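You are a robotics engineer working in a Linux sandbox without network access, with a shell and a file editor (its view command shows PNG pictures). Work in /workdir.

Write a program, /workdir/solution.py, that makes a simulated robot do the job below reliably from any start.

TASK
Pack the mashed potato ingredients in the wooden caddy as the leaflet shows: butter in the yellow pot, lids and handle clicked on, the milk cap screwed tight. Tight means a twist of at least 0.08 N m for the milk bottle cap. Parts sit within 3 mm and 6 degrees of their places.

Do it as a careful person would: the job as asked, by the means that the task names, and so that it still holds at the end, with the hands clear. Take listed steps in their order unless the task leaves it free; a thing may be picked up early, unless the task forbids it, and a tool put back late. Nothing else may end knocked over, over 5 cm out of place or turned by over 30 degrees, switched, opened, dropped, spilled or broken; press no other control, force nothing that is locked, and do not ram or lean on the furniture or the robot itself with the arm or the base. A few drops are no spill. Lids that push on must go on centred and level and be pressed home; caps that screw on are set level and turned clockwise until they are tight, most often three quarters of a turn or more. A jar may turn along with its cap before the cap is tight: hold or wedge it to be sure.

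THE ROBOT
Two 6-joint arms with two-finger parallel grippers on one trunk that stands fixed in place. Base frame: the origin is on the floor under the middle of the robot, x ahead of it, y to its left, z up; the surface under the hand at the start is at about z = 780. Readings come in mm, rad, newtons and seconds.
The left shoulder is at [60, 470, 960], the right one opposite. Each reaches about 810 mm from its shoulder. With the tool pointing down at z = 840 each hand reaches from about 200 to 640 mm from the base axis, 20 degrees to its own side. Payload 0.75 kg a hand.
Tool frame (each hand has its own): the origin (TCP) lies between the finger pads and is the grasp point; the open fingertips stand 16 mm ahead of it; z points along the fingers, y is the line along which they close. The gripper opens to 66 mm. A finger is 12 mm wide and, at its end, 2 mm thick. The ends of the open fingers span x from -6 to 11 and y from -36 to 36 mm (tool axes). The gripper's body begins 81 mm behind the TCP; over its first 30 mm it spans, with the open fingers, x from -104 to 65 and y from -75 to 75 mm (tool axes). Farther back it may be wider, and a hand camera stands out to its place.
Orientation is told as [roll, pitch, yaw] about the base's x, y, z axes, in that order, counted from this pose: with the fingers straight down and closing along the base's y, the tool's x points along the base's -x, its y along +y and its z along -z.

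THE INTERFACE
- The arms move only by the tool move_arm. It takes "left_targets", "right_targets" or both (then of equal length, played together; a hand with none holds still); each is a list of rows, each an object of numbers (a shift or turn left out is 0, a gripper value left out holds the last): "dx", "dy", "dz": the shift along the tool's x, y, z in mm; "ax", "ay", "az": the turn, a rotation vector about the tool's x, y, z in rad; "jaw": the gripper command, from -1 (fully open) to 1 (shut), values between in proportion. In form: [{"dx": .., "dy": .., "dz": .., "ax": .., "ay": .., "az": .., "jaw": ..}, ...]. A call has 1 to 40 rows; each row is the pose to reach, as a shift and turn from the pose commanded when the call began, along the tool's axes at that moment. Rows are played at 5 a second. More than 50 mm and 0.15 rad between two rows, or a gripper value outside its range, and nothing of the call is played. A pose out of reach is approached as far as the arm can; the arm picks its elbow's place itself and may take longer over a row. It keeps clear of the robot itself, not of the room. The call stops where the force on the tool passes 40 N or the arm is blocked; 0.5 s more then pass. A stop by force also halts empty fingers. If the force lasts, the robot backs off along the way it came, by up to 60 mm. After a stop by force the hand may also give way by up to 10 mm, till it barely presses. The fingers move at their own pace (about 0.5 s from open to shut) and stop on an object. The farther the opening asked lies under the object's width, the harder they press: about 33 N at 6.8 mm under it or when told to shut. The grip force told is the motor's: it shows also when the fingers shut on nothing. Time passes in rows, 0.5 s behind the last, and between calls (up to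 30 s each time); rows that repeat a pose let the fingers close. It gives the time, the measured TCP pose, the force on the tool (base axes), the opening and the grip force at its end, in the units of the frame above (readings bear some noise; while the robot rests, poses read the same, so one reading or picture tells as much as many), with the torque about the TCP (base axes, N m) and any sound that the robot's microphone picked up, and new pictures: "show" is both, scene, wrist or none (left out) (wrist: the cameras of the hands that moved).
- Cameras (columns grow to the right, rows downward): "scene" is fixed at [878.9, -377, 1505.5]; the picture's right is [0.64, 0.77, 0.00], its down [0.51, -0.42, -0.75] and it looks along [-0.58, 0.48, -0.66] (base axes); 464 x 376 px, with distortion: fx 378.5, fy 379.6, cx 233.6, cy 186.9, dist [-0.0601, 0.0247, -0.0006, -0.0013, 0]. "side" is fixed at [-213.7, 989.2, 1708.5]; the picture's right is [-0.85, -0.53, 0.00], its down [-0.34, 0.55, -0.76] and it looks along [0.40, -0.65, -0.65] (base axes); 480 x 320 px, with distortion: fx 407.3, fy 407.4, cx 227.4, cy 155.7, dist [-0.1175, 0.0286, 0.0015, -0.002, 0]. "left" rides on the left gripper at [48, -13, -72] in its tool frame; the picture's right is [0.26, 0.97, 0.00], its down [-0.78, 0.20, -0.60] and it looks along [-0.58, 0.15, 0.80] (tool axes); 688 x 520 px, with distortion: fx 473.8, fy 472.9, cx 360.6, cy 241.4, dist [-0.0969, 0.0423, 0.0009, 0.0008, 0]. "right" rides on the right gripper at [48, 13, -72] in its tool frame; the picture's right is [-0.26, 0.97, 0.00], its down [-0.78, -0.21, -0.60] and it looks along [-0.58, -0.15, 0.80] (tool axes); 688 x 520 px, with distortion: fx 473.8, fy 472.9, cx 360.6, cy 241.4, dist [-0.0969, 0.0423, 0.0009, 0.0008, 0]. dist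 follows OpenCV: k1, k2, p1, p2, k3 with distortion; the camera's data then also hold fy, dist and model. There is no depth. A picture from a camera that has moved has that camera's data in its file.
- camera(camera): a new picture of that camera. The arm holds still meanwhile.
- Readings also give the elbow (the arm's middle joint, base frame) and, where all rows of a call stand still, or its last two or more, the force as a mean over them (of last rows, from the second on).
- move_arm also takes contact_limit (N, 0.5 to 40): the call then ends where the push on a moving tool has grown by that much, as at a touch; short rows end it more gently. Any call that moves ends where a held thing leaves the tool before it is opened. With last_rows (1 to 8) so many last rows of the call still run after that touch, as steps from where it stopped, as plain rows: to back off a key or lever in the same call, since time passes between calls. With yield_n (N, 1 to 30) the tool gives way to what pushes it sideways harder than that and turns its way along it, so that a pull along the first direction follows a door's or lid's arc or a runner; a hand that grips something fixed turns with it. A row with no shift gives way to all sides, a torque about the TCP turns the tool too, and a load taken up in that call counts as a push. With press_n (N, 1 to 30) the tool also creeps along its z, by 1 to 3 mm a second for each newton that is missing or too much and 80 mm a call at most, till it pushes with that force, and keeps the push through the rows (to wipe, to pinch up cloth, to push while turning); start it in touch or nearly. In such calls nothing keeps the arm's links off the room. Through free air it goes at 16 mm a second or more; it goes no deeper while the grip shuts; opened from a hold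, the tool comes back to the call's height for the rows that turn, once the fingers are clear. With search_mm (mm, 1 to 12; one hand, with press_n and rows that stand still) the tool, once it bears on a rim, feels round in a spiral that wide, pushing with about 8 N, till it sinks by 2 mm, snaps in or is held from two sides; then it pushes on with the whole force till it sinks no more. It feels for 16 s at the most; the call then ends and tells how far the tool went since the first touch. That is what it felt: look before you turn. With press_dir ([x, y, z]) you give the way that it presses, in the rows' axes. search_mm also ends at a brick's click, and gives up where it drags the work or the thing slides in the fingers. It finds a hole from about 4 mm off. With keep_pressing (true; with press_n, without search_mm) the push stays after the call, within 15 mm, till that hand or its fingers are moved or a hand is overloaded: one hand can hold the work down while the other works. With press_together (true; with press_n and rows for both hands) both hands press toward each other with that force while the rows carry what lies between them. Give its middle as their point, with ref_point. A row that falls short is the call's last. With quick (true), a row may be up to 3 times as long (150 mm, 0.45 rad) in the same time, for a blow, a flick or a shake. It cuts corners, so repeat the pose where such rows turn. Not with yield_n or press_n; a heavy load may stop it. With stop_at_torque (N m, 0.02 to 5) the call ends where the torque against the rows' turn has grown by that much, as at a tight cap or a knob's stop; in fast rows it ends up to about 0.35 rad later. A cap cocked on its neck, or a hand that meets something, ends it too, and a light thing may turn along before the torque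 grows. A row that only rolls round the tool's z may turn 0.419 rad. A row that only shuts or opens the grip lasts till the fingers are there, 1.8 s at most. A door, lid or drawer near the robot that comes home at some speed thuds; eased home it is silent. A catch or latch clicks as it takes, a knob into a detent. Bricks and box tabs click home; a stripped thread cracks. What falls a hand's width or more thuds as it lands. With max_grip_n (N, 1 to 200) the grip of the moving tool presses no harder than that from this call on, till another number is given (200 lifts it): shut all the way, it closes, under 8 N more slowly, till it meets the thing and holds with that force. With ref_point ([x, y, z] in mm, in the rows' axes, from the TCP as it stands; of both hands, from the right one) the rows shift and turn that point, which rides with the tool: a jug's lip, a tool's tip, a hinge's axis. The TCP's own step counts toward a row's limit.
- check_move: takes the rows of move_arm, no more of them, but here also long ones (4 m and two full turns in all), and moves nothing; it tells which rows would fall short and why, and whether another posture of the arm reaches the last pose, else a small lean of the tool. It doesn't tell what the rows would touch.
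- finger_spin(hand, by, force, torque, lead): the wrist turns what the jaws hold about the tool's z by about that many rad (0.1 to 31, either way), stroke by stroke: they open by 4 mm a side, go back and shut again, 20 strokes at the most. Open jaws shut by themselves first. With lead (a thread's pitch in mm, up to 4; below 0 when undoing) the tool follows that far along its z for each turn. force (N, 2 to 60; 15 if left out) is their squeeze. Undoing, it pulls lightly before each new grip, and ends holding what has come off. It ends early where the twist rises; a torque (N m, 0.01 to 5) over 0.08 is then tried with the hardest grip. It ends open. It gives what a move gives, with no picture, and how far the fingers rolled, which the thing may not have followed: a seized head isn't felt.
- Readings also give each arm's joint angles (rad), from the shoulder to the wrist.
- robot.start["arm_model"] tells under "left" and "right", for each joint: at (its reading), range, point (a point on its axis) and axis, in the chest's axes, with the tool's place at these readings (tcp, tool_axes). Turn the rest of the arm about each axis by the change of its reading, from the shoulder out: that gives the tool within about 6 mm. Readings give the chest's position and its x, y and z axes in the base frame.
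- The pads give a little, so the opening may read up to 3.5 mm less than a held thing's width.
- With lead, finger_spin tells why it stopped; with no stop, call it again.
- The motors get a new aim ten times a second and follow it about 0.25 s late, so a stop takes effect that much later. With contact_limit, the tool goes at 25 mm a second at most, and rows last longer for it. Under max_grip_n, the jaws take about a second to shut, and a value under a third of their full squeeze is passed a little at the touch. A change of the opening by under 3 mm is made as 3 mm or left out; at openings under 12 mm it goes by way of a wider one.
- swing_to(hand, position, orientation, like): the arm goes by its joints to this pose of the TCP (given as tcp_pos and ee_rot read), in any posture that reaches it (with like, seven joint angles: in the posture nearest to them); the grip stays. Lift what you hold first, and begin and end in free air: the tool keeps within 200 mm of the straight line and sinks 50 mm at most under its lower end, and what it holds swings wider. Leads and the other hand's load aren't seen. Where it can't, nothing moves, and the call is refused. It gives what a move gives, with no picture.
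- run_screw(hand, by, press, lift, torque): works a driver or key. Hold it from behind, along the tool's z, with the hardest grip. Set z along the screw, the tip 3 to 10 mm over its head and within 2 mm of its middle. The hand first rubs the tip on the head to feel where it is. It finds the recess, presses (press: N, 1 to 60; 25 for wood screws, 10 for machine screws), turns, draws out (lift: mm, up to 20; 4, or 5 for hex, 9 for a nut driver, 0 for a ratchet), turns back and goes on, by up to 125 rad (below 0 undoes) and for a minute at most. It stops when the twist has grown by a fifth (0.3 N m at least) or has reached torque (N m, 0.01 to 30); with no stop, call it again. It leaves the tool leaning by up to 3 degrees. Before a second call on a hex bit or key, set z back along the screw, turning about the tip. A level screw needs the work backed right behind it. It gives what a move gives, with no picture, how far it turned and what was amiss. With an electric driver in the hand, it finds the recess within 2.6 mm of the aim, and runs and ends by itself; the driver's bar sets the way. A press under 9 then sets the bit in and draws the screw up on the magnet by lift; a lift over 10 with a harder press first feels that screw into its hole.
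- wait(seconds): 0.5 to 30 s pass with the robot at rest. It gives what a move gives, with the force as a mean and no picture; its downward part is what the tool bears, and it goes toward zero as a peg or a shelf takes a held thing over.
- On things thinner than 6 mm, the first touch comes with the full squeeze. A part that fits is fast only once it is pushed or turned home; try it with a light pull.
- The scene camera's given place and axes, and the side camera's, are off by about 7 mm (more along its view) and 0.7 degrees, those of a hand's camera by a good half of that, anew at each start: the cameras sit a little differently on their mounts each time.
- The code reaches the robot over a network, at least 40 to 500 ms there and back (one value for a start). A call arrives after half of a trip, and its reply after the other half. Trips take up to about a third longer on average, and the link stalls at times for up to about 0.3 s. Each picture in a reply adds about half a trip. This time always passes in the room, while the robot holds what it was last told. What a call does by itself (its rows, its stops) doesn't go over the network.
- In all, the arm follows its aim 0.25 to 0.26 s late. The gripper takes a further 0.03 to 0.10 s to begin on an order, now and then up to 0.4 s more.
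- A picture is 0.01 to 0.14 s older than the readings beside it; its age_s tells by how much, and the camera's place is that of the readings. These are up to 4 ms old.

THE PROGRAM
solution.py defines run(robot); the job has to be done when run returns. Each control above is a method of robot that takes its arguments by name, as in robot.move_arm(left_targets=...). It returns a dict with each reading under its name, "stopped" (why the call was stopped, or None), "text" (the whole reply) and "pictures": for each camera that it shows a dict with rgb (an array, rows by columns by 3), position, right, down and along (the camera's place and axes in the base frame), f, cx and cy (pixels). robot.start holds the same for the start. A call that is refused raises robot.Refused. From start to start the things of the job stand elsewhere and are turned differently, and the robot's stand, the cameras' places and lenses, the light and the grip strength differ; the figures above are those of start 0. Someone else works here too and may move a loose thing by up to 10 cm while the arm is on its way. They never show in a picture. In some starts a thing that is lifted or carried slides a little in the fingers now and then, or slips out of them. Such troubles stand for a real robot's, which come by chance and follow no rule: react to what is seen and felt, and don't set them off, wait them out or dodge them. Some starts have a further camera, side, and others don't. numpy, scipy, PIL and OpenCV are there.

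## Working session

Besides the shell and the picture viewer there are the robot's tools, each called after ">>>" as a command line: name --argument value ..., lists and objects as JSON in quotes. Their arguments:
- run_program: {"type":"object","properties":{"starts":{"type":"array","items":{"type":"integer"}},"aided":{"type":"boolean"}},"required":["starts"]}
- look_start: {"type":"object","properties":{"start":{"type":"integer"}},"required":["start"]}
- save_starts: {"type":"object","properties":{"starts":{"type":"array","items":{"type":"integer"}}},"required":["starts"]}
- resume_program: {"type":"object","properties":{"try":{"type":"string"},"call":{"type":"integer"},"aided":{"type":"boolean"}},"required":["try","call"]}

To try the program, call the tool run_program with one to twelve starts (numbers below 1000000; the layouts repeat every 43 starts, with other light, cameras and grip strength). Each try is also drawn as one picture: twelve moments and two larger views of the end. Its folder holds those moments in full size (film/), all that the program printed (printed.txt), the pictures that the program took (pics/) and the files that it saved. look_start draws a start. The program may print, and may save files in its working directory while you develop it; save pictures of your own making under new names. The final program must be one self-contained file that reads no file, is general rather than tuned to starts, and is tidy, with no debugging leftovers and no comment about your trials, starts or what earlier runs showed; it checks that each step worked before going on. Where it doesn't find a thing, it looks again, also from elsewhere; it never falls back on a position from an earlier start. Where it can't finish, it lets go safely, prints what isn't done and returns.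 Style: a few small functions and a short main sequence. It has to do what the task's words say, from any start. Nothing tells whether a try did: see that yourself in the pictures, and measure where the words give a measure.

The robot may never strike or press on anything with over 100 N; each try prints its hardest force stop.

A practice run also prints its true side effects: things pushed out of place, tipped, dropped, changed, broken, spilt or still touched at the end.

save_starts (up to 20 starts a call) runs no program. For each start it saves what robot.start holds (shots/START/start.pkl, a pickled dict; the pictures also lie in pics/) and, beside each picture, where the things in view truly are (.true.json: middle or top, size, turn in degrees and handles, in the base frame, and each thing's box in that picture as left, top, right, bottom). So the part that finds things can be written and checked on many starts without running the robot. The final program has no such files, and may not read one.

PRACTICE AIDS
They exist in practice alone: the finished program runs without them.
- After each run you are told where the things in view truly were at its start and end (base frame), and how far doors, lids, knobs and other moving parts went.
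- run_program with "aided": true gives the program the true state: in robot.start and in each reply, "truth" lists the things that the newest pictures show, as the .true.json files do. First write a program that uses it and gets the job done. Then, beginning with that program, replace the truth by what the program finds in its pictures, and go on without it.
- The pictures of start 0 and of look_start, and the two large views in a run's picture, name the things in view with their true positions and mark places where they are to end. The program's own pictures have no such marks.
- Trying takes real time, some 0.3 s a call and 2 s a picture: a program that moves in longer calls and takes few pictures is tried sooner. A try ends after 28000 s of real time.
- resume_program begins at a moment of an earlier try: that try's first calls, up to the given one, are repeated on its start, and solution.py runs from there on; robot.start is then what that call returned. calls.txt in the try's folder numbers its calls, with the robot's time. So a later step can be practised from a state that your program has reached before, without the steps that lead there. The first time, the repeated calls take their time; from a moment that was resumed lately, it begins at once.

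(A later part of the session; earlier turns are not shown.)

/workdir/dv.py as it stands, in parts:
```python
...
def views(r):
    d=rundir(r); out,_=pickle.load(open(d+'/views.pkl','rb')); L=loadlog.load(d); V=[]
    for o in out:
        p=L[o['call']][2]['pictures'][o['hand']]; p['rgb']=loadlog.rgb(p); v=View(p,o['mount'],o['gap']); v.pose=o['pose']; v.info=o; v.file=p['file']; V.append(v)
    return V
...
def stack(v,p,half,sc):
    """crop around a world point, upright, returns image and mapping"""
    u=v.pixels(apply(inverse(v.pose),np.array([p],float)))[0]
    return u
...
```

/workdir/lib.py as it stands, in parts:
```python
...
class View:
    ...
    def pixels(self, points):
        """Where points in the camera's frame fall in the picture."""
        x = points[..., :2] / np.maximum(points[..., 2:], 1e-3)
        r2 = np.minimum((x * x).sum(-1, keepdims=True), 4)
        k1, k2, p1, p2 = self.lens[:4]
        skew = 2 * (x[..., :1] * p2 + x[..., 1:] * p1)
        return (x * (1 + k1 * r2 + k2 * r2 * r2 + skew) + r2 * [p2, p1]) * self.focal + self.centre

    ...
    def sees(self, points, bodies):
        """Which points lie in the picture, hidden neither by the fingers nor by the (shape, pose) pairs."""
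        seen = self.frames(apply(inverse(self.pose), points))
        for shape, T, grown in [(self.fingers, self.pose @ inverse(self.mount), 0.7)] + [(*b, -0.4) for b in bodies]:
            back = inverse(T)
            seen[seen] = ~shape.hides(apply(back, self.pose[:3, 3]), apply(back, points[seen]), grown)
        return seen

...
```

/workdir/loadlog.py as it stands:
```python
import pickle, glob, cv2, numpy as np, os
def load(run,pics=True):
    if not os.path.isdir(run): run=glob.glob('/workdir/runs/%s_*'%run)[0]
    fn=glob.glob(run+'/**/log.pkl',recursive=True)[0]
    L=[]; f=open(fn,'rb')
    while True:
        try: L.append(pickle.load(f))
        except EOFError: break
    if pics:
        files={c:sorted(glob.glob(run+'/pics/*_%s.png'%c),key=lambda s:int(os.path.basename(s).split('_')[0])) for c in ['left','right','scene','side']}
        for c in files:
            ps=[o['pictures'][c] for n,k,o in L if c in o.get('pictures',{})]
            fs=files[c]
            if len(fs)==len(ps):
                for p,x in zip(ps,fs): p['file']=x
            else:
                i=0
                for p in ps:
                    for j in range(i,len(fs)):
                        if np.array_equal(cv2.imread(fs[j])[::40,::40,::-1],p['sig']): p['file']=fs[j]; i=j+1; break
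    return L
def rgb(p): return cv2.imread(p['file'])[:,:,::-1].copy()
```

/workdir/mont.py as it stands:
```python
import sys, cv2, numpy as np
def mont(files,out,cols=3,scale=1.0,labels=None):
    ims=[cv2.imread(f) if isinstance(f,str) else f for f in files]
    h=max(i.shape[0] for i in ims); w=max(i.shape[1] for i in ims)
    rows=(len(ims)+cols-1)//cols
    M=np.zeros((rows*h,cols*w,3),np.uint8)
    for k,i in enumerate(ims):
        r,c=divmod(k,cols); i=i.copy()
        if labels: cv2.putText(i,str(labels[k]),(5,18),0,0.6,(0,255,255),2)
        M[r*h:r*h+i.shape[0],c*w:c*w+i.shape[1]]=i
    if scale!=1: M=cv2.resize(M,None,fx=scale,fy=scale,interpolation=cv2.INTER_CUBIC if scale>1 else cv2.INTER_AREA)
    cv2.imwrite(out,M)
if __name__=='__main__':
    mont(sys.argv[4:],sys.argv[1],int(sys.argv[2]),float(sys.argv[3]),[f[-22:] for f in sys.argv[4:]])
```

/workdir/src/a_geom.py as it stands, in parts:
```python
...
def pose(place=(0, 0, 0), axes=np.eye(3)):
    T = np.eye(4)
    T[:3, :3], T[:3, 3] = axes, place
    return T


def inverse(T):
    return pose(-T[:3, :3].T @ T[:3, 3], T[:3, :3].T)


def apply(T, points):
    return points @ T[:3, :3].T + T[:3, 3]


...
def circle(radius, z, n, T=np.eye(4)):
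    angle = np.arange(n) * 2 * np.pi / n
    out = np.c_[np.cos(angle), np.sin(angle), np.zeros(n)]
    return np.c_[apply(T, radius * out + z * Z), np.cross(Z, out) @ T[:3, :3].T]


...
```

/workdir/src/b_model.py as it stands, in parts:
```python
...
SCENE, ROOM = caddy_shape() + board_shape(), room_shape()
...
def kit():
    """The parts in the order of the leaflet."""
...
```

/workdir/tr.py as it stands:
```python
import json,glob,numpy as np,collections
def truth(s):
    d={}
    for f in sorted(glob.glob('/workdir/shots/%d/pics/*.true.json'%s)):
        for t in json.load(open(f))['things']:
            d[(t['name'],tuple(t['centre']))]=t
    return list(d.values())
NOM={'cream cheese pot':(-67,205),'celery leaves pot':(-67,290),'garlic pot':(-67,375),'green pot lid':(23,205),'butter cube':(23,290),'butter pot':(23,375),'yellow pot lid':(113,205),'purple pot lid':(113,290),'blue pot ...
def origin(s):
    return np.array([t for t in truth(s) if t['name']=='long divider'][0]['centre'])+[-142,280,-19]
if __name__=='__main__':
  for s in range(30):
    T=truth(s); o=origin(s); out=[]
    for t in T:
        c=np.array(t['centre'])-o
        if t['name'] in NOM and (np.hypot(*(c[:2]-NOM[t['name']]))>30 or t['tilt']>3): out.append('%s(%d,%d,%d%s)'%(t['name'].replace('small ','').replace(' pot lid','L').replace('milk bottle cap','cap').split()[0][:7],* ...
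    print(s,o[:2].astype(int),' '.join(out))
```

>>> run_program --starts '[0,4,9,15,16,20,22,27]' --aided true

```text
start 0: the program ran to its end; ended at 135 s after 69 calls; force stops 0; side effects: none; picture: runs/012_start0/film.png
truly, at the start (base frame, mm): long divider middle [460.0, -180.0, 811.0], turned -90.0 degrees; short divider middle [415.0, -180.0, 811.0], turned -90.0 degrees; short divider middle [370.0, -180.0, 811.0], turned -90.0 degrees; garlic pot middle [262.0, 501.0, 820.0], turned 151.0 degrees; celery leaves pot middle [253.0, 390.0, 820.0], turned -90.0 degrees; cream cheese pot middle [253.0, 305.0, 820.0], turned -90.0 degrees; butter pot middle [342.0, 464.0, 820.0], turned 167.0 degrees; butter cube middle [343.0, 390.0, 804.0], turned -78.0 degrees; small milk bottle middle [263.0, -95.0, 837.0], turned -90.0 degrees; salt shaker middle [308.0, -220.0, 823.0], turned -90.0 degrees; pepper shaker middle [361.0, -343.0, 811.0], turned -156.0 degrees; purple pot lid middle [433.0, 390.0, 798.0], turned -90.0 degrees; green pot lid middle [343.0, 305.0, 798.0], turned -90.0 degrees; blue pot lid middle [433.0, 475.0, 798.0], turned -90.0 degrees; yellow pot lid middle [433.0, 305.0, 798.0], turned -90.0 degrees; milk bottle cap middle [259.0, -335.0, 794.0], turned -33.0 degrees
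truly, at the end (base frame, mm): long divider middle [460.0, -180.0, 811.0], turned -90.0 degrees; short divider middle [415.0, -180.0, 811.0], turned -90.0 degrees; short divider middle [370.0, -180.0, 811.0], turned -90.0 degrees; garlic pot middle [262.0, 501.0, 820.0], turned 151.0 degrees; celery leaves pot middle [253.0, 390.0, 820.0], turned -90.0 degrees; cream cheese pot middle [253.0, 305.0, 820.0], turned -90.0 degrees; butter pot middle [342.0, 464.0, 820.0], turned 167.0 degrees; butter cube middle [343.0, 390.0, 804.0], turned -78.0 degrees; small milk bottle middle [263.0, -95.0, 837.0], turned -90.0 degrees; salt shaker middle [308.0, -220.0, 823.0], turned -90.0 degrees; pepper shaker middle [361.0, -343.0, 811.0], turned -156.0 degrees; purple pot lid middle [433.0, 390.0, 798.0], turned -90.0 degrees; green pot lid middle [343.0, 305.0, 798.0], turned -90.0 degrees; blue pot lid middle [433.0, 475.0, 798.0], turned -90.0 degrees; yellow pot lid middle [433.0, 305.0, 798.0], turned -90.0 degrees; milk bottle cap middle [259.0, -335.0, 794.0], turned -33.0 degrees
left 0.9 11 [0.86 0.82 0.85 0.84 0.87 0.94 0.85 0.87]
right 0.94 21 [0.86 0.83 0.88 0.86 0.83 0.94 0.89 0.91]

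start 4: the program ran to its end; ended at 150 s after 66 calls; force stops 0; side effects: none; picture: runs/012_start4/film.png
truly, at the start (base frame, mm): long divider middle [560.0, -330.0, 811.0], turned -90.0 degrees; short divider middle [515.0, -330.0, 811.0], turned -90.0 degrees; short divider middle [470.0, -330.0, 811.0], turned -90.0 degrees; garlic pot middle [328.0, 330.0, 820.0], turned -135.0 degrees; celery leaves pot middle [353.0, 240.0, 820.0], turned -90.0 degrees; cream cheese pot middle [353.0, 155.0, 820.0], turned -90.0 degrees; butter pot middle [444.0, 390.0, 814.0], turned -27.0 degrees; butter cube middle [443.0, 240.0, 804.0], turned -78.0 degrees; small milk bottle middle [363.0, -245.0, 837.0], turned -90.0 degrees; salt shaker middle [408.0, -370.0, 823.0], turned -90.0 degrees; pepper shaker middle [408.0, -432.0, 823.0], turned -90.0 degrees; purple pot lid middle [533.0, 240.0, 798.0], turned -90.0 degrees; green pot lid middle [443.0, 155.0, 798.0], turned -90.0 degrees; blue pot lid middle [444.0, 298.0, 798.0], turned -178.0 degrees; yellow pot lid middle [533.0, 155.0, 798.0], turned -90.0 degrees; milk bottle cap middle [345.0, -529.0, 787.0], turned -155.0 degrees
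truly, at the end (base frame, mm): long divider middle [560.0, -330.0, 811.0], turned -90.0 degrees; short divider middle [515.0, -330.0, 811.0], turned -90.0 degrees; short divider middle [470.0, -330.0, 811.0], turned -90.0 degrees; garlic pot middle [328.0, 330.0, 820.0], turned -135.0 degrees; celery leaves pot middle [353.0, 240.0, 820.0], turned -90.0 degrees; cream cheese pot middle [353.0, 155.0, 820.0], turned -90.0 degrees; butter pot middle [444.0, 390.0, 814.0], turned -27.0 degrees; butter cube middle [443.0, 240.0, 804.0], turned -78.0 degrees; small milk bottle middle [363.0, -245.0, 837.0], turned -90.0 degrees; salt shaker middle [408.0, -370.0, 823.0], turned -90.0 degrees; pepper shaker middle [408.0, -432.0, 823.0], turned -90.0 degrees; purple pot lid middle [533.0, 240.0, 798.0], turned -90.0 degrees; green pot lid middle [443.0, 155.0, 798.0], turned -90.0 degrees; blue pot lid middle [444.0, 298.0, 798.0], turned -178.0 degrees; yellow pot lid middle [533.0, 155.0, 798.0], turned -90.0 degrees; milk bottle cap middle [345.0, -529.0, 787.0], turned -155.0 degrees
left 0.9 10 [0.84 0.82 0.84 0.84 0.83 0.8  0.79 0.87]
right 0.89 20 [0.81 0.82 0.85 0.81 0.81 0.85 0.82 0.86]

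start 9: the program ran to its end; ended at 138 s after 66 calls; force stops 0; side effects: none; picture: runs/012_start9/film.png
truly, at the start (base frame, mm): long divider middle [660.0, -230.0, 811.0], turned -90.0 degrees; short divider middle [615.0, -230.0, 811.0], turned -90.0 degrees; short divider middle [570.0, -230.0, 811.0], turned -90.0 degrees; garlic pot middle [453.0, 425.0, 820.0], turned -90.0 degrees; celery leaves pot middle [453.0, 340.0, 820.0], turned -90.0 degrees; cream cheese pot middle [453.0, 255.0, 820.0], turned -90.0 degrees; butter pot middle [521.0, 430.0, 820.0], turned -77.0 degrees; butter cube middle [543.0, 340.0, 804.0], turned -78.0 degrees; small milk bottle middle [463.0, -145.0, 837.0], turned -90.0 degrees; salt shaker middle [580.0, -399.0, 811.0], turned 92.0 degrees; pepper shaker middle [429.0, -414.0, 811.0], turned -175.0 degrees; purple pot lid middle [633.0, 340.0, 798.0], turned -90.0 degrees; green pot lid middle [543.0, 255.0, 798.0], turned -90.0 degrees; blue pot lid middle [606.0, 475.0, 797.0], turned 127.0 degrees; yellow pot lid middle [633.0, 255.0, 798.0], turned -90.0 degrees; milk bottle cap middle [448.0, -215.0, 799.0], turned -90.0 degrees
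truly, at the end (base frame, mm): long divider middle [660.0, -230.0, 811.0], turned -90.0 degrees; short divider middle [615.0, -230.0, 811.0], turned -90.0 degrees; short divider middle [570.0, -230.0, 811.0], turned -90.0 degrees; garlic pot middle [453.0, 425.0, 820.0], turned -90.0 degrees; celery leaves pot middle [453.0, 340.0, 820.0], turned -90.0 degrees; cream cheese pot middle [453.0, 255.0, 820.0], turned -90.0 degrees; butter pot middle [521.0, 430.0, 820.0], turned -77.0 degrees; butter cube middle [543.0, 340.0, 804.0], turned -78.0 degrees; small milk bottle middle [463.0, -145.0, 837.0], turned -90.0 degrees; salt shaker middle [580.0, -399.0, 811.0], turned 92.0 degrees; pepper shaker middle [429.0, -414.0, 811.0], turned -175.0 degrees; purple pot lid middle [633.0, 340.0, 798.0], turned -90.0 degrees; green pot lid middle [543.0, 255.0, 798.0], turned -90.0 degrees; blue pot lid middle [606.0, 475.0, 797.0], turned 127.0 degrees; yellow pot lid middle [633.0, 255.0, 798.0], turned -90.0 degrees; milk bottle cap middle [448.0, -215.0, 799.0], turned -90.0 degrees
left 0.82 10 [0.77 0.78 0.79 0.77 0.78 0.9  0.79 0.83]
right 0.87 20 [0.81 0.78 0.78 0.74 0.7  0.68 0.76 0.78]

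start 15: the program ran to its end; ended at 138 s after 66 calls; force stops 0; side effects: none; picture: runs/012_start15/film.png
truly, at the start (base frame, mm): long divider middle [460.0, -330.0, 811.0], turned -90.0 degrees; short divider middle [415.0, -330.0, 811.0], turned -90.0 degrees; short divider middle [370.0, -330.0, 811.0], turned -90.0 degrees; garlic pot middle [274.0, 362.0, 820.0], turned 167.0 degrees; celery leaves pot middle [253.0, 240.0, 820.0], turned -90.0 degrees; cream cheese pot middle [253.0, 155.0, 820.0], turned -90.0 degrees; butter pot middle [343.0, 325.0, 820.0], turned -90.0 degrees; butter cube middle [343.0, 240.0, 804.0], turned -78.0 degrees; small milk bottle middle [263.0, -245.0, 837.0], turned -90.0 degrees; salt shaker middle [276.0, -522.0, 794.0], turned -177.0 degrees; pepper shaker middle [318.0, -515.0, 811.0], turned 160.0 degrees; purple pot lid middle [433.0, 240.0, 798.0], turned -90.0 degrees; green pot lid middle [343.0, 155.0, 798.0], turned -90.0 degrees; blue pot lid middle [423.0, 378.0, 796.0], turned 47.0 degrees; yellow pot lid middle [433.0, 155.0, 798.0], turned -90.0 degrees; milk bottle cap middle [248.0, -315.0, 799.0], turned -90.0 degrees
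truly, at the end (base frame, mm): long divider middle [460.0, -330.0, 811.0], turned -90.0 degrees; short divider middle [415.0, -330.0, 811.0], turned -90.0 degrees; short divider middle [370.0, -330.0, 811.0], turned -90.0 degrees; garlic pot middle [274.0, 362.0, 820.0], turned 167.0 degrees; celery leaves pot middle [253.0, 240.0, 820.0], turned -90.0 degrees; cream cheese pot middle [253.0, 155.0, 820.0], turned -90.0 degrees; butter pot middle [343.0, 325.0, 820.0], turned -90.0 degrees; butter cube middle [343.0, 240.0, 804.0], turned -78.0 degrees; small milk bottle middle [263.0, -245.0, 837.0], turned -90.0 degrees; salt shaker middle [276.0, -522.0, 794.0], turned -177.0 degrees; pepper shaker middle [318.0, -515.0, 811.0], turned 160.0 degrees; purple pot lid middle [433.0, 240.0, 798.0], turned -90.0 degrees; green pot lid middle [343.0, 155.0, 798.0], turned -90.0 degrees; blue pot lid middle [423.0, 378.0, 796.0], turned 47.0 degrees; yellow pot lid middle [433.0, 155.0, 798.0], turned -90.0 degrees; milk bottle cap middle [248.0, -315.0, 799.0], turned -90.0 degrees
left 0.89 10 [0.85 0.84 0.84 0.83 0.85 0.81 0.81 0.86]
right 0.9 20 [0.84 0.83 0.87 0.85 0.83 0.94 0.85 0.89]

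start 16: the program ran to its end; ended at 154 s after 66 calls; force stops 0; side effects: none; picture: runs/012_start16/film.png
truly, at the start (base frame, mm): long divider middle [610.0, -330.0, 811.0], turned -90.0 degrees; short divider middle [565.0, -330.0, 811.0], turned -90.0 degrees; short divider middle [520.0, -330.0, 811.0], turned -90.0 degrees; garlic pot middle [390.0, 388.0, 815.0], turned 34.0 degrees; celery leaves pot middle [403.0, 240.0, 820.0], turned -90.0 degrees; cream cheese pot middle [403.0, 155.0, 820.0], turned -90.0 degrees; butter pot middle [493.0, 325.0, 820.0], turned -90.0 degrees; butter cube middle [493.0, 240.0, 804.0], turned -78.0 degrees; small milk bottle middle [413.0, -245.0, 837.0], turned -90.0 degrees; salt shaker middle [476.0, -222.0, 823.0], turned -86.0 degrees; pepper shaker middle [359.0, -490.0, 811.0], turned 8.0 degrees; purple pot lid middle [583.0, 240.0, 798.0], turned -90.0 degrees; green pot lid middle [493.0, 155.0, 798.0], turned -90.0 degrees; blue pot lid middle [582.0, 375.0, 797.0], turned -75.0 degrees; yellow pot lid middle [583.0, 155.0, 798.0], turned -90.0 degrees; milk bottle cap middle [398.0, -315.0, 799.0], turned -90.0 degrees
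truly, at the end (base frame, mm): long divider middle [610.0, -330.0, 811.0], turned -90.0 degrees; short divider middle [565.0, -330.0, 811.0], turned -90.0 degrees; short divider middle [520.0, -330.0, 811.0], turned -90.0 degrees; garlic pot middle [390.0, 388.0, 815.0], turned 34.0 degrees; celery leaves pot middle [403.0, 240.0, 820.0], turned -90.0 degrees; cream cheese pot middle [403.0, 155.0, 820.0], turned -90.0 degrees; butter pot middle [493.0, 325.0, 820.0], turned -90.0 degrees; butter cube middle [493.0, 240.0, 804.0], turned -78.0 degrees; small milk bottle middle [413.0, -245.0, 837.0], turned -90.0 degrees; salt shaker middle [476.0, -222.0, 823.0], turned -86.0 degrees; pepper shaker middle [359.0, -490.0, 811.0], turned 8.0 degrees; purple pot lid middle [583.0, 240.0, 798.0], turned -90.0 degrees; green pot lid middle [493.0, 155.0, 798.0], turned -90.0 degrees; blue pot lid middle [582.0, 375.0, 797.0], turned -75.0 degrees; yellow pot lid middle [583.0, 155.0, 798.0], turned -90.0 degrees; milk bottle cap middle [398.0, -315.0, 799.0], turned -90.0 degrees
left 0.93 10 [0.81 0.78 0.8  0.8  0.81 0.85 0.78 0.84]
right 0.88 20 [0.75 0.79 0.83 0.74 0.71 0.96 0.77 0.8 ]

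start 20: the program ran to its end; ended at 122 s after 66 calls; force stops 0; side effects: none; picture: runs/012_start20/film.png
truly, at the start (base frame, mm): long divider middle [510.0, -230.0, 811.0], turned -90.0 degrees; short divider middle [465.0, -230.0, 811.0], turned -90.0 degrees; short divider middle [420.0, -230.0, 811.0], turned -90.0 degrees; garlic pot middle [316.0, 518.0, 805.0], turned 180.0 degrees; celery leaves pot middle [303.0, 340.0, 820.0], turned -90.0 degrees; cream cheese pot middle [303.0, 255.0, 820.0], turned -90.0 degrees; butter pot middle [393.0, 425.0, 820.0], turned -90.0 degrees; butter cube middle [538.0, 209.0, 804.0], turned 88.0 degrees; small milk bottle middle [313.0, -145.0, 837.0], turned -90.0 degrees; salt shaker middle [262.0, -401.0, 811.0], turned -152.0 degrees; pepper shaker middle [325.0, -396.0, 811.0], turned 152.0 degrees; purple pot lid middle [483.0, 340.0, 798.0], turned -90.0 degrees; green pot lid middle [393.0, 255.0, 798.0], turned -90.0 degrees; blue pot lid middle [486.0, 465.0, 798.0], turned -26.0 degrees; yellow pot lid middle [483.0, 255.0, 798.0], turned -90.0 degrees; milk bottle cap middle [412.0, -119.0, 799.0], turned -82.0 degrees
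truly, at the end (base frame, mm): long divider middle [510.0, -230.0, 811.0], turned -90.0 degrees; short divider middle [465.0, -230.0, 811.0], turned -90.0 degrees; short divider middle [420.0, -230.0, 811.0], turned -90.0 degrees; garlic pot middle [316.0, 518.0, 805.0], turned 180.0 degrees; celery leaves pot middle [303.0, 340.0, 820.0], turned -90.0 degrees; cream cheese pot middle [303.0, 255.0, 820.0], turned -90.0 degrees; butter pot middle [393.0, 425.0, 820.0], turned -90.0 degrees; butter cube middle [538.0, 209.0, 804.0], turned 88.0 degrees; small milk bottle middle [313.0, -145.0, 837.0], turned -90.0 degrees; salt shaker middle [262.0, -401.0, 811.0], turned -152.0 degrees; pepper shaker middle [325.0, -396.0, 811.0], turned 152.0 degrees; purple pot lid middle [483.0, 340.0, 798.0], turned -90.0 degrees; green pot lid middle [393.0, 255.0, 798.0], turned -90.0 degrees; blue pot lid middle [486.0, 465.0, 798.0], turned -26.0 degrees; yellow pot lid middle [483.0, 255.0, 798.0], turned -90.0 degrees; milk bottle cap middle [412.0, -119.0, 799.0], turned -82.0 degrees
left 0.84 10 [0.74 0.8  0.75 0.75 0.74 0.85 0.63 0.81]
right 0.68 20 [0.84 0.82 0.86 0.83 0.8  0.98 0.78 0.84]

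start 22: the program ran to its end; ended at 135 s after 66 calls; force stops 0; side effects: none; picture: runs/012_start22/film.png
truly, at the start (base frame, mm): long divider middle [610.0, -230.0, 811.0], turned -90.0 degrees; short divider middle [565.0, -230.0, 811.0], turned -90.0 degrees; short divider middle [520.0, -230.0, 811.0], turned -90.0 degrees; garlic pot middle [376.0, 437.0, 820.0], turned 1.0 degrees; celery leaves pot middle [403.0, 340.0, 820.0], turned -90.0 degrees; cream cheese pot middle [403.0, 255.0, 820.0], turned -90.0 degrees; butter pot middle [517.0, 459.0, 820.0], turned 89.0 degrees; butter cube middle [493.0, 340.0, 804.0], turned -78.0 degrees; small milk bottle middle [434.0, -415.0, 825.0], turned -13.0 degrees; salt shaker middle [577.0, -117.0, 823.0], turned -66.0 degrees; pepper shaker middle [458.0, -332.0, 823.0], turned -90.0 degrees; purple pot lid middle [583.0, 340.0, 798.0], turned -90.0 degrees; green pot lid middle [493.0, 255.0, 798.0], turned -90.0 degrees; blue pot lid middle [583.0, 425.0, 798.0], turned -90.0 degrees; yellow pot lid middle [583.0, 255.0, 798.0], turned -90.0 degrees; milk bottle cap middle [398.0, -215.0, 799.0], turned -90.0 degrees
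truly, at the end (base frame, mm): long divider middle [610.0, -230.0, 811.0], turned -90.0 degrees; short divider middle [565.0, -230.0, 811.0], turned -90.0 degrees; short divider middle [520.0, -230.0, 811.0], turned -90.0 degrees; garlic pot middle [376.0, 437.0, 820.0], turned 1.0 degrees; celery leaves pot middle [403.0, 340.0, 820.0], turned -90.0 degrees; cream cheese pot middle [403.0, 255.0, 820.0], turned -90.0 degrees; butter pot middle [517.0, 459.0, 820.0], turned 89.0 degrees; butter cube middle [493.0, 340.0, 804.0], turned -78.0 degrees; small milk bottle middle [434.0, -415.0, 825.0], turned -13.0 degrees; salt shaker middle [577.0, -117.0, 823.0], turned -66.0 degrees; pepper shaker middle [458.0, -332.0, 823.0], turned -90.0 degrees; purple pot lid middle [583.0, 340.0, 798.0], turned -90.0 degrees; green pot lid middle [493.0, 255.0, 798.0], turned -90.0 degrees; blue pot lid middle [583.0, 425.0, 798.0], turned -90.0 degrees; yellow pot lid middle [583.0, 255.0, 798.0], turned -90.0 degrees; milk bottle cap middle [398.0, -215.0, 799.0], turned -90.0 degrees
left 0.93 10 [0.89 0.83 0.88 0.86 0.87 0.87 0.86 0.87]
right 0.9 20 [0.82 0.8  0.82 0.8  0.81 0.95 0.8  0.79]

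start 27: the program ran to its end; ended at 145 s after 66 calls; force stops 0; side effects: none; picture: runs/012_start27/film.png
truly, at the start (base frame, mm): long divider middle [610.0, -180.0, 811.0], turned -90.0 degrees; short divider middle [565.0, -180.0, 811.0], turned -90.0 degrees; short divider middle [520.0, -180.0, 811.0], turned -90.0 degrees; garlic pot middle [400.0, 503.0, 820.0], turned 36.0 degrees; celery leaves pot middle [403.0, 390.0, 820.0], turned -90.0 degrees; cream cheese pot middle [403.0, 305.0, 820.0], turned -90.0 degrees; butter pot middle [488.0, 509.0, 820.0], turned 125.0 degrees; butter cube middle [493.0, 390.0, 804.0], turned -78.0 degrees; small milk bottle middle [413.0, -95.0, 837.0], turned -90.0 degrees; salt shaker middle [504.0, -68.0, 823.0], turned -34.0 degrees; pepper shaker middle [569.0, -376.0, 794.0], turned -177.0 degrees; purple pot lid middle [583.0, 390.0, 798.0], turned -90.0 degrees; green pot lid middle [493.0, 305.0, 798.0], turned -90.0 degrees; blue pot lid middle [583.0, 475.0, 798.0], turned -90.0 degrees; yellow pot lid middle [583.0, 305.0, 798.0], turned -90.0 degrees; milk bottle cap middle [398.0, -165.0, 799.0], turned -90.0 degrees
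truly, at the end (base frame, mm): long divider middle [610.0, -180.0, 811.0], turned -90.0 degrees; short divider middle [565.0, -180.0, 811.0], turned -90.0 degrees; short divider middle [520.0, -180.0, 811.0], turned -90.0 degrees; garlic pot middle [400.0, 503.0, 820.0], turned 36.0 degrees; celery leaves pot middle [403.0, 390.0, 820.0], turned -90.0 degrees; cream cheese pot middle [403.0, 305.0, 820.0], turned -90.0 degrees; butter pot middle [488.0, 509.0, 820.0], turned 125.0 degrees; butter cube middle [493.0, 390.0, 804.0], turned -78.0 degrees; small milk bottle middle [413.0, -95.0, 837.0], turned -90.0 degrees; salt shaker middle [504.0, -68.0, 823.0], turned -34.0 degrees; pepper shaker middle [569.0, -376.0, 794.0], turned -177.0 degrees; purple pot lid middle [583.0, 390.0, 798.0], turned -90.0 degrees; green pot lid middle [493.0, 305.0, 798.0], turned -90.0 degrees; blue pot lid middle [583.0, 475.0, 798.0], turned -90.0 degrees; yellow pot lid middle [583.0, 305.0, 798.0], turned -90.0 degrees; milk bottle cap middle [398.0, -165.0, 799.0], turned -90.0 degrees
left 0.93 10 [0.86 0.85 0.87 0.86 0.86 0.8  0.79 0.84]
right 0.88 20 [0.82 0.83 0.85 0.8  0.79 0.94 0.84 0.87]
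```

```bash
cd /workdir && cat >> dv.py <<'E'
import tr
NAMES={'butter pot':'yellow pot','celery leaves pot':'green pot','cream cheese pot':'blue pot','garlic pot':'purple pot','butter cube':'butter','yellow pot lid':'yellow lid','green pot lid':'green lid','blue pot lid':'blue lid','purple pot lid':'purple lid','small milk bottle':'milk bottle','milk bottle cap':'milk cap','salt shaker':'salt','pepper shaker':'pepper'}
def true_parts(s):
    o=tr.origin(s%43); return {NAMES[t['name']]:(np.array(t['centre'])-o,t['tilt'],t['yaw'],t['foot_top_z'][0]-792) for t in tr.truth(s%43) if t['name'] in NAMES}
SETS=[('011_start3',3)]+[('012_start%d'%s,s) for s in(0,4,9,15,16,20,22,27)]+[('009_start6',6),('009_start14',14)]
E
cat > col.py <<'E'
from dv import *
import collections
K={p.name:p for p in kit()}; S=collections.defaultdict(list)
G=np.array([[x,y,0] for x in range(-105,170,12) for y in range(-410,411,12) if abs(x)>90 or abs(y)>140],float)
def feat(c): l=np.log(c+8.); return np.stack([l[...,0]-l[...,1],l[...,2]-l[...,1],l[...,1]],-1)
for r,s in SETS:
    tp=true_parts(s); B={n:pose([*c[:2],z]) for n,(c,t,y,z) in tp.items() if t<3}; bodies=[(K[n].shape,T) for n,T in B.items()]+[(SCENE,np.eye(4))]
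    W=collections.defaultdict(list)
    for v in views(r):
        if v.info['tag']!='survey': continue
        im=cv2.GaussianBlur(v.rgb.astype(np.float32),(0,0),1)
        def get(P):
            P=P[v.sees(P,bodies)]; uv=v.pixels(apply(inverse(v.pose),P)).round().astype(int); return im[uv[:,1],uv[:,0]]
        w=feat(get(G)); w0=np.median(w,0); W[v.info['hand']].append([*w0[:2],np.exp(w0[2])-8]); S['wood'].append((s,v.info['hand'],w-w0))
        for n,T in B.items():
            for r0,z0,r1,z1,c in K[n].paint:
                P=np.vstack([circle(r0+(r1-r0)*t+.6*(z1!=z0),z0+(z1-z0)*t,16,T)[:,:3] for t in(0,.5,1)])
                f=get(P)
                if len(f): S[c+('.' if z0==z1 else '|')+K[n].kind].append((s,v.info['hand'],feat(f)-w0))
        M=get(np.array([[x,y,-12] for x in range(-100,170,15) for y in range(-540,-430,15)],float))
        if len(M) and v.info['hand']=='right': S['marble'].append((s,'r',feat(M)-w0))
        M=get(np.array([[x,y,7] for x in range(-50,51,10) for y in range(-30,90,10)],float))
        if len(M): S['caddy'].append((s,'r',feat(M)-w0))
    print(s,*[np.mean(W[h],0) for h in W])
for k in sorted(S):
    f=np.vstack([x[2] for x in S[k]]); p=np.percentile(f,[5,50,95],axis=0); print('%-14s'%k,*p.T)
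E
python3 col.py
```

```text
3 [  0.09  -0.29 168.99] [  0.12  -0.27 173.43]
0 [  0.16  -0.29 141.67] [  0.14  -0.32 156.02]
4 [  0.17  -0.36 156.7 ] [  0.18  -0.36 160.08]
9 [  0.16  -0.38 180.02] [  0.16  -0.38 195.43]
15 [  0.22  -0.38 175.84] [  0.16  -0.34 172.21]
16 [  0.14  -0.26 171.88] [  0.1   -0.23 186.21]
20 [  0.26  -0.39 141.2 ] [  0.17  -0.35 133.78]
22 [  0.16  -0.35 150.11] [  0.22  -0.38 153.46]
27 [  0.16  -0.34 145.22] [  0.15  -0.32 141.88]
6 [  0.17  -0.32 142.13] [  0.15  -0.33 159.19]
14 [  0.18  -0.31 143.47] [  0.17  -0.3  150.38]
blue.lid       [-0.8  -0.76 -0.64] [0.74 0.79 0.82] [-0.58 -0.32 -0.13]
blue|lid       [-0.58 -0.25 -0.01] [0.1  0.49 0.76] [-1.13 -0.55 -0.11]
blue|pot       [-0.64 -0.23 -0.01] [0.04 0.4  0.76] [-1.3  -0.64  0.1 ]
butter.cube    [-0.17 -0.11 -0.08] [-0.19 -0.11  0.05] [0.2  0.33 0.46]
butter|cube    [-0.1  -0.03  0.1 ] [-0.42 -0.21 -0.03] [-0.67 -0.07  0.3 ]
caddy          [0.26 0.32 0.37] [-0.25 -0.14  0.01] [-1.06 -0.66 -0.37]
dark.shaker    [-0.1  -0.04 -0.01] [0.18 0.23 0.28] [-1.23 -0.85 -0.62]
dark|shaker    [-0.18 -0.13  0.05] [-0.03  0.29  0.35] [-1.38 -0.59 -0.05]
green.lid      [-0.86 -0.82 -0.68] [-0.43 -0.39 -0.35] [-0.43 -0.15 -0.03]
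green|lid      [-0.64 -0.31 -0.05] [-0.47 -0.27 -0.07] [-1.21 -0.67 -0.08]
green|pot      [-0.58 -0.24 -0.02] [-0.54 -0.09  0.23] [-1.04 -0.34  0.22]
marble         [-0.18 -0.16 -0.11] [0.26 0.33 0.35] [-0.66 -0.02  0.24]
purple.lid     [0.16 0.2  0.23] [0.83 0.93 0.97] [-0.87 -0.61 -0.48]
purple|lid     [0.03 0.13 0.22] [0.11 0.5  0.85] [-1.24 -0.75 -0.17]
purple|pot     [-0.12  0.04  0.27] [0.04 0.32 0.86] [-1.5  -0.64  0.12]
red.cap        [0.73 0.93 1.06] [-0.07  0.06  0.17] [-1.21 -0.85 -0.64]
red|bottle     [-0.06  0.36  1.04] [-0.23  0.06  0.29] [-1.59 -0.55  0.2 ]
red|cap        [0.09 0.45 0.81] [-0.16 -0.    0.29] [-1.61 -0.73 -0.2 ]
white.bottle   [-0.2  -0.16 -0.11] [0.24 0.32 0.38] [0.19 0.38 0.49]
white.shaker   [-0.2  -0.16 -0.11] [0.23 0.32 0.37] [0.1  0.39 0.47]
white|bottle   [-0.18 -0.09  0.08] [-0.06  0.21  0.34] [-0.77  0.07  0.45]
white|pot      [-0.17 -0.06  0.05] [-0.07  0.14  0.32] [-0.98 -0.14  0.32]
white|shaker   [-0.17 -0.08  0.06] [-0.08  0.18  0.32] [-0.73  0.    0.35]
wood           [-0.06  0.    0.1 ] [-0.13  0.    0.08] [-0.94  0.    0.24]
yellow.lid     [-0.07  0.03  0.07] [-1.52 -1.26 -0.65] [-0.09  0.17  0.27]
yellow|lid     [0.   0.08 0.19] [-1.34 -0.67 -0.19] [-0.9  -0.29  0.13]
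yellow|pot     [-0.1   0.06  0.18] [-1.43 -0.46  0.2 ] [-1.03 -0.27  0.21]
```

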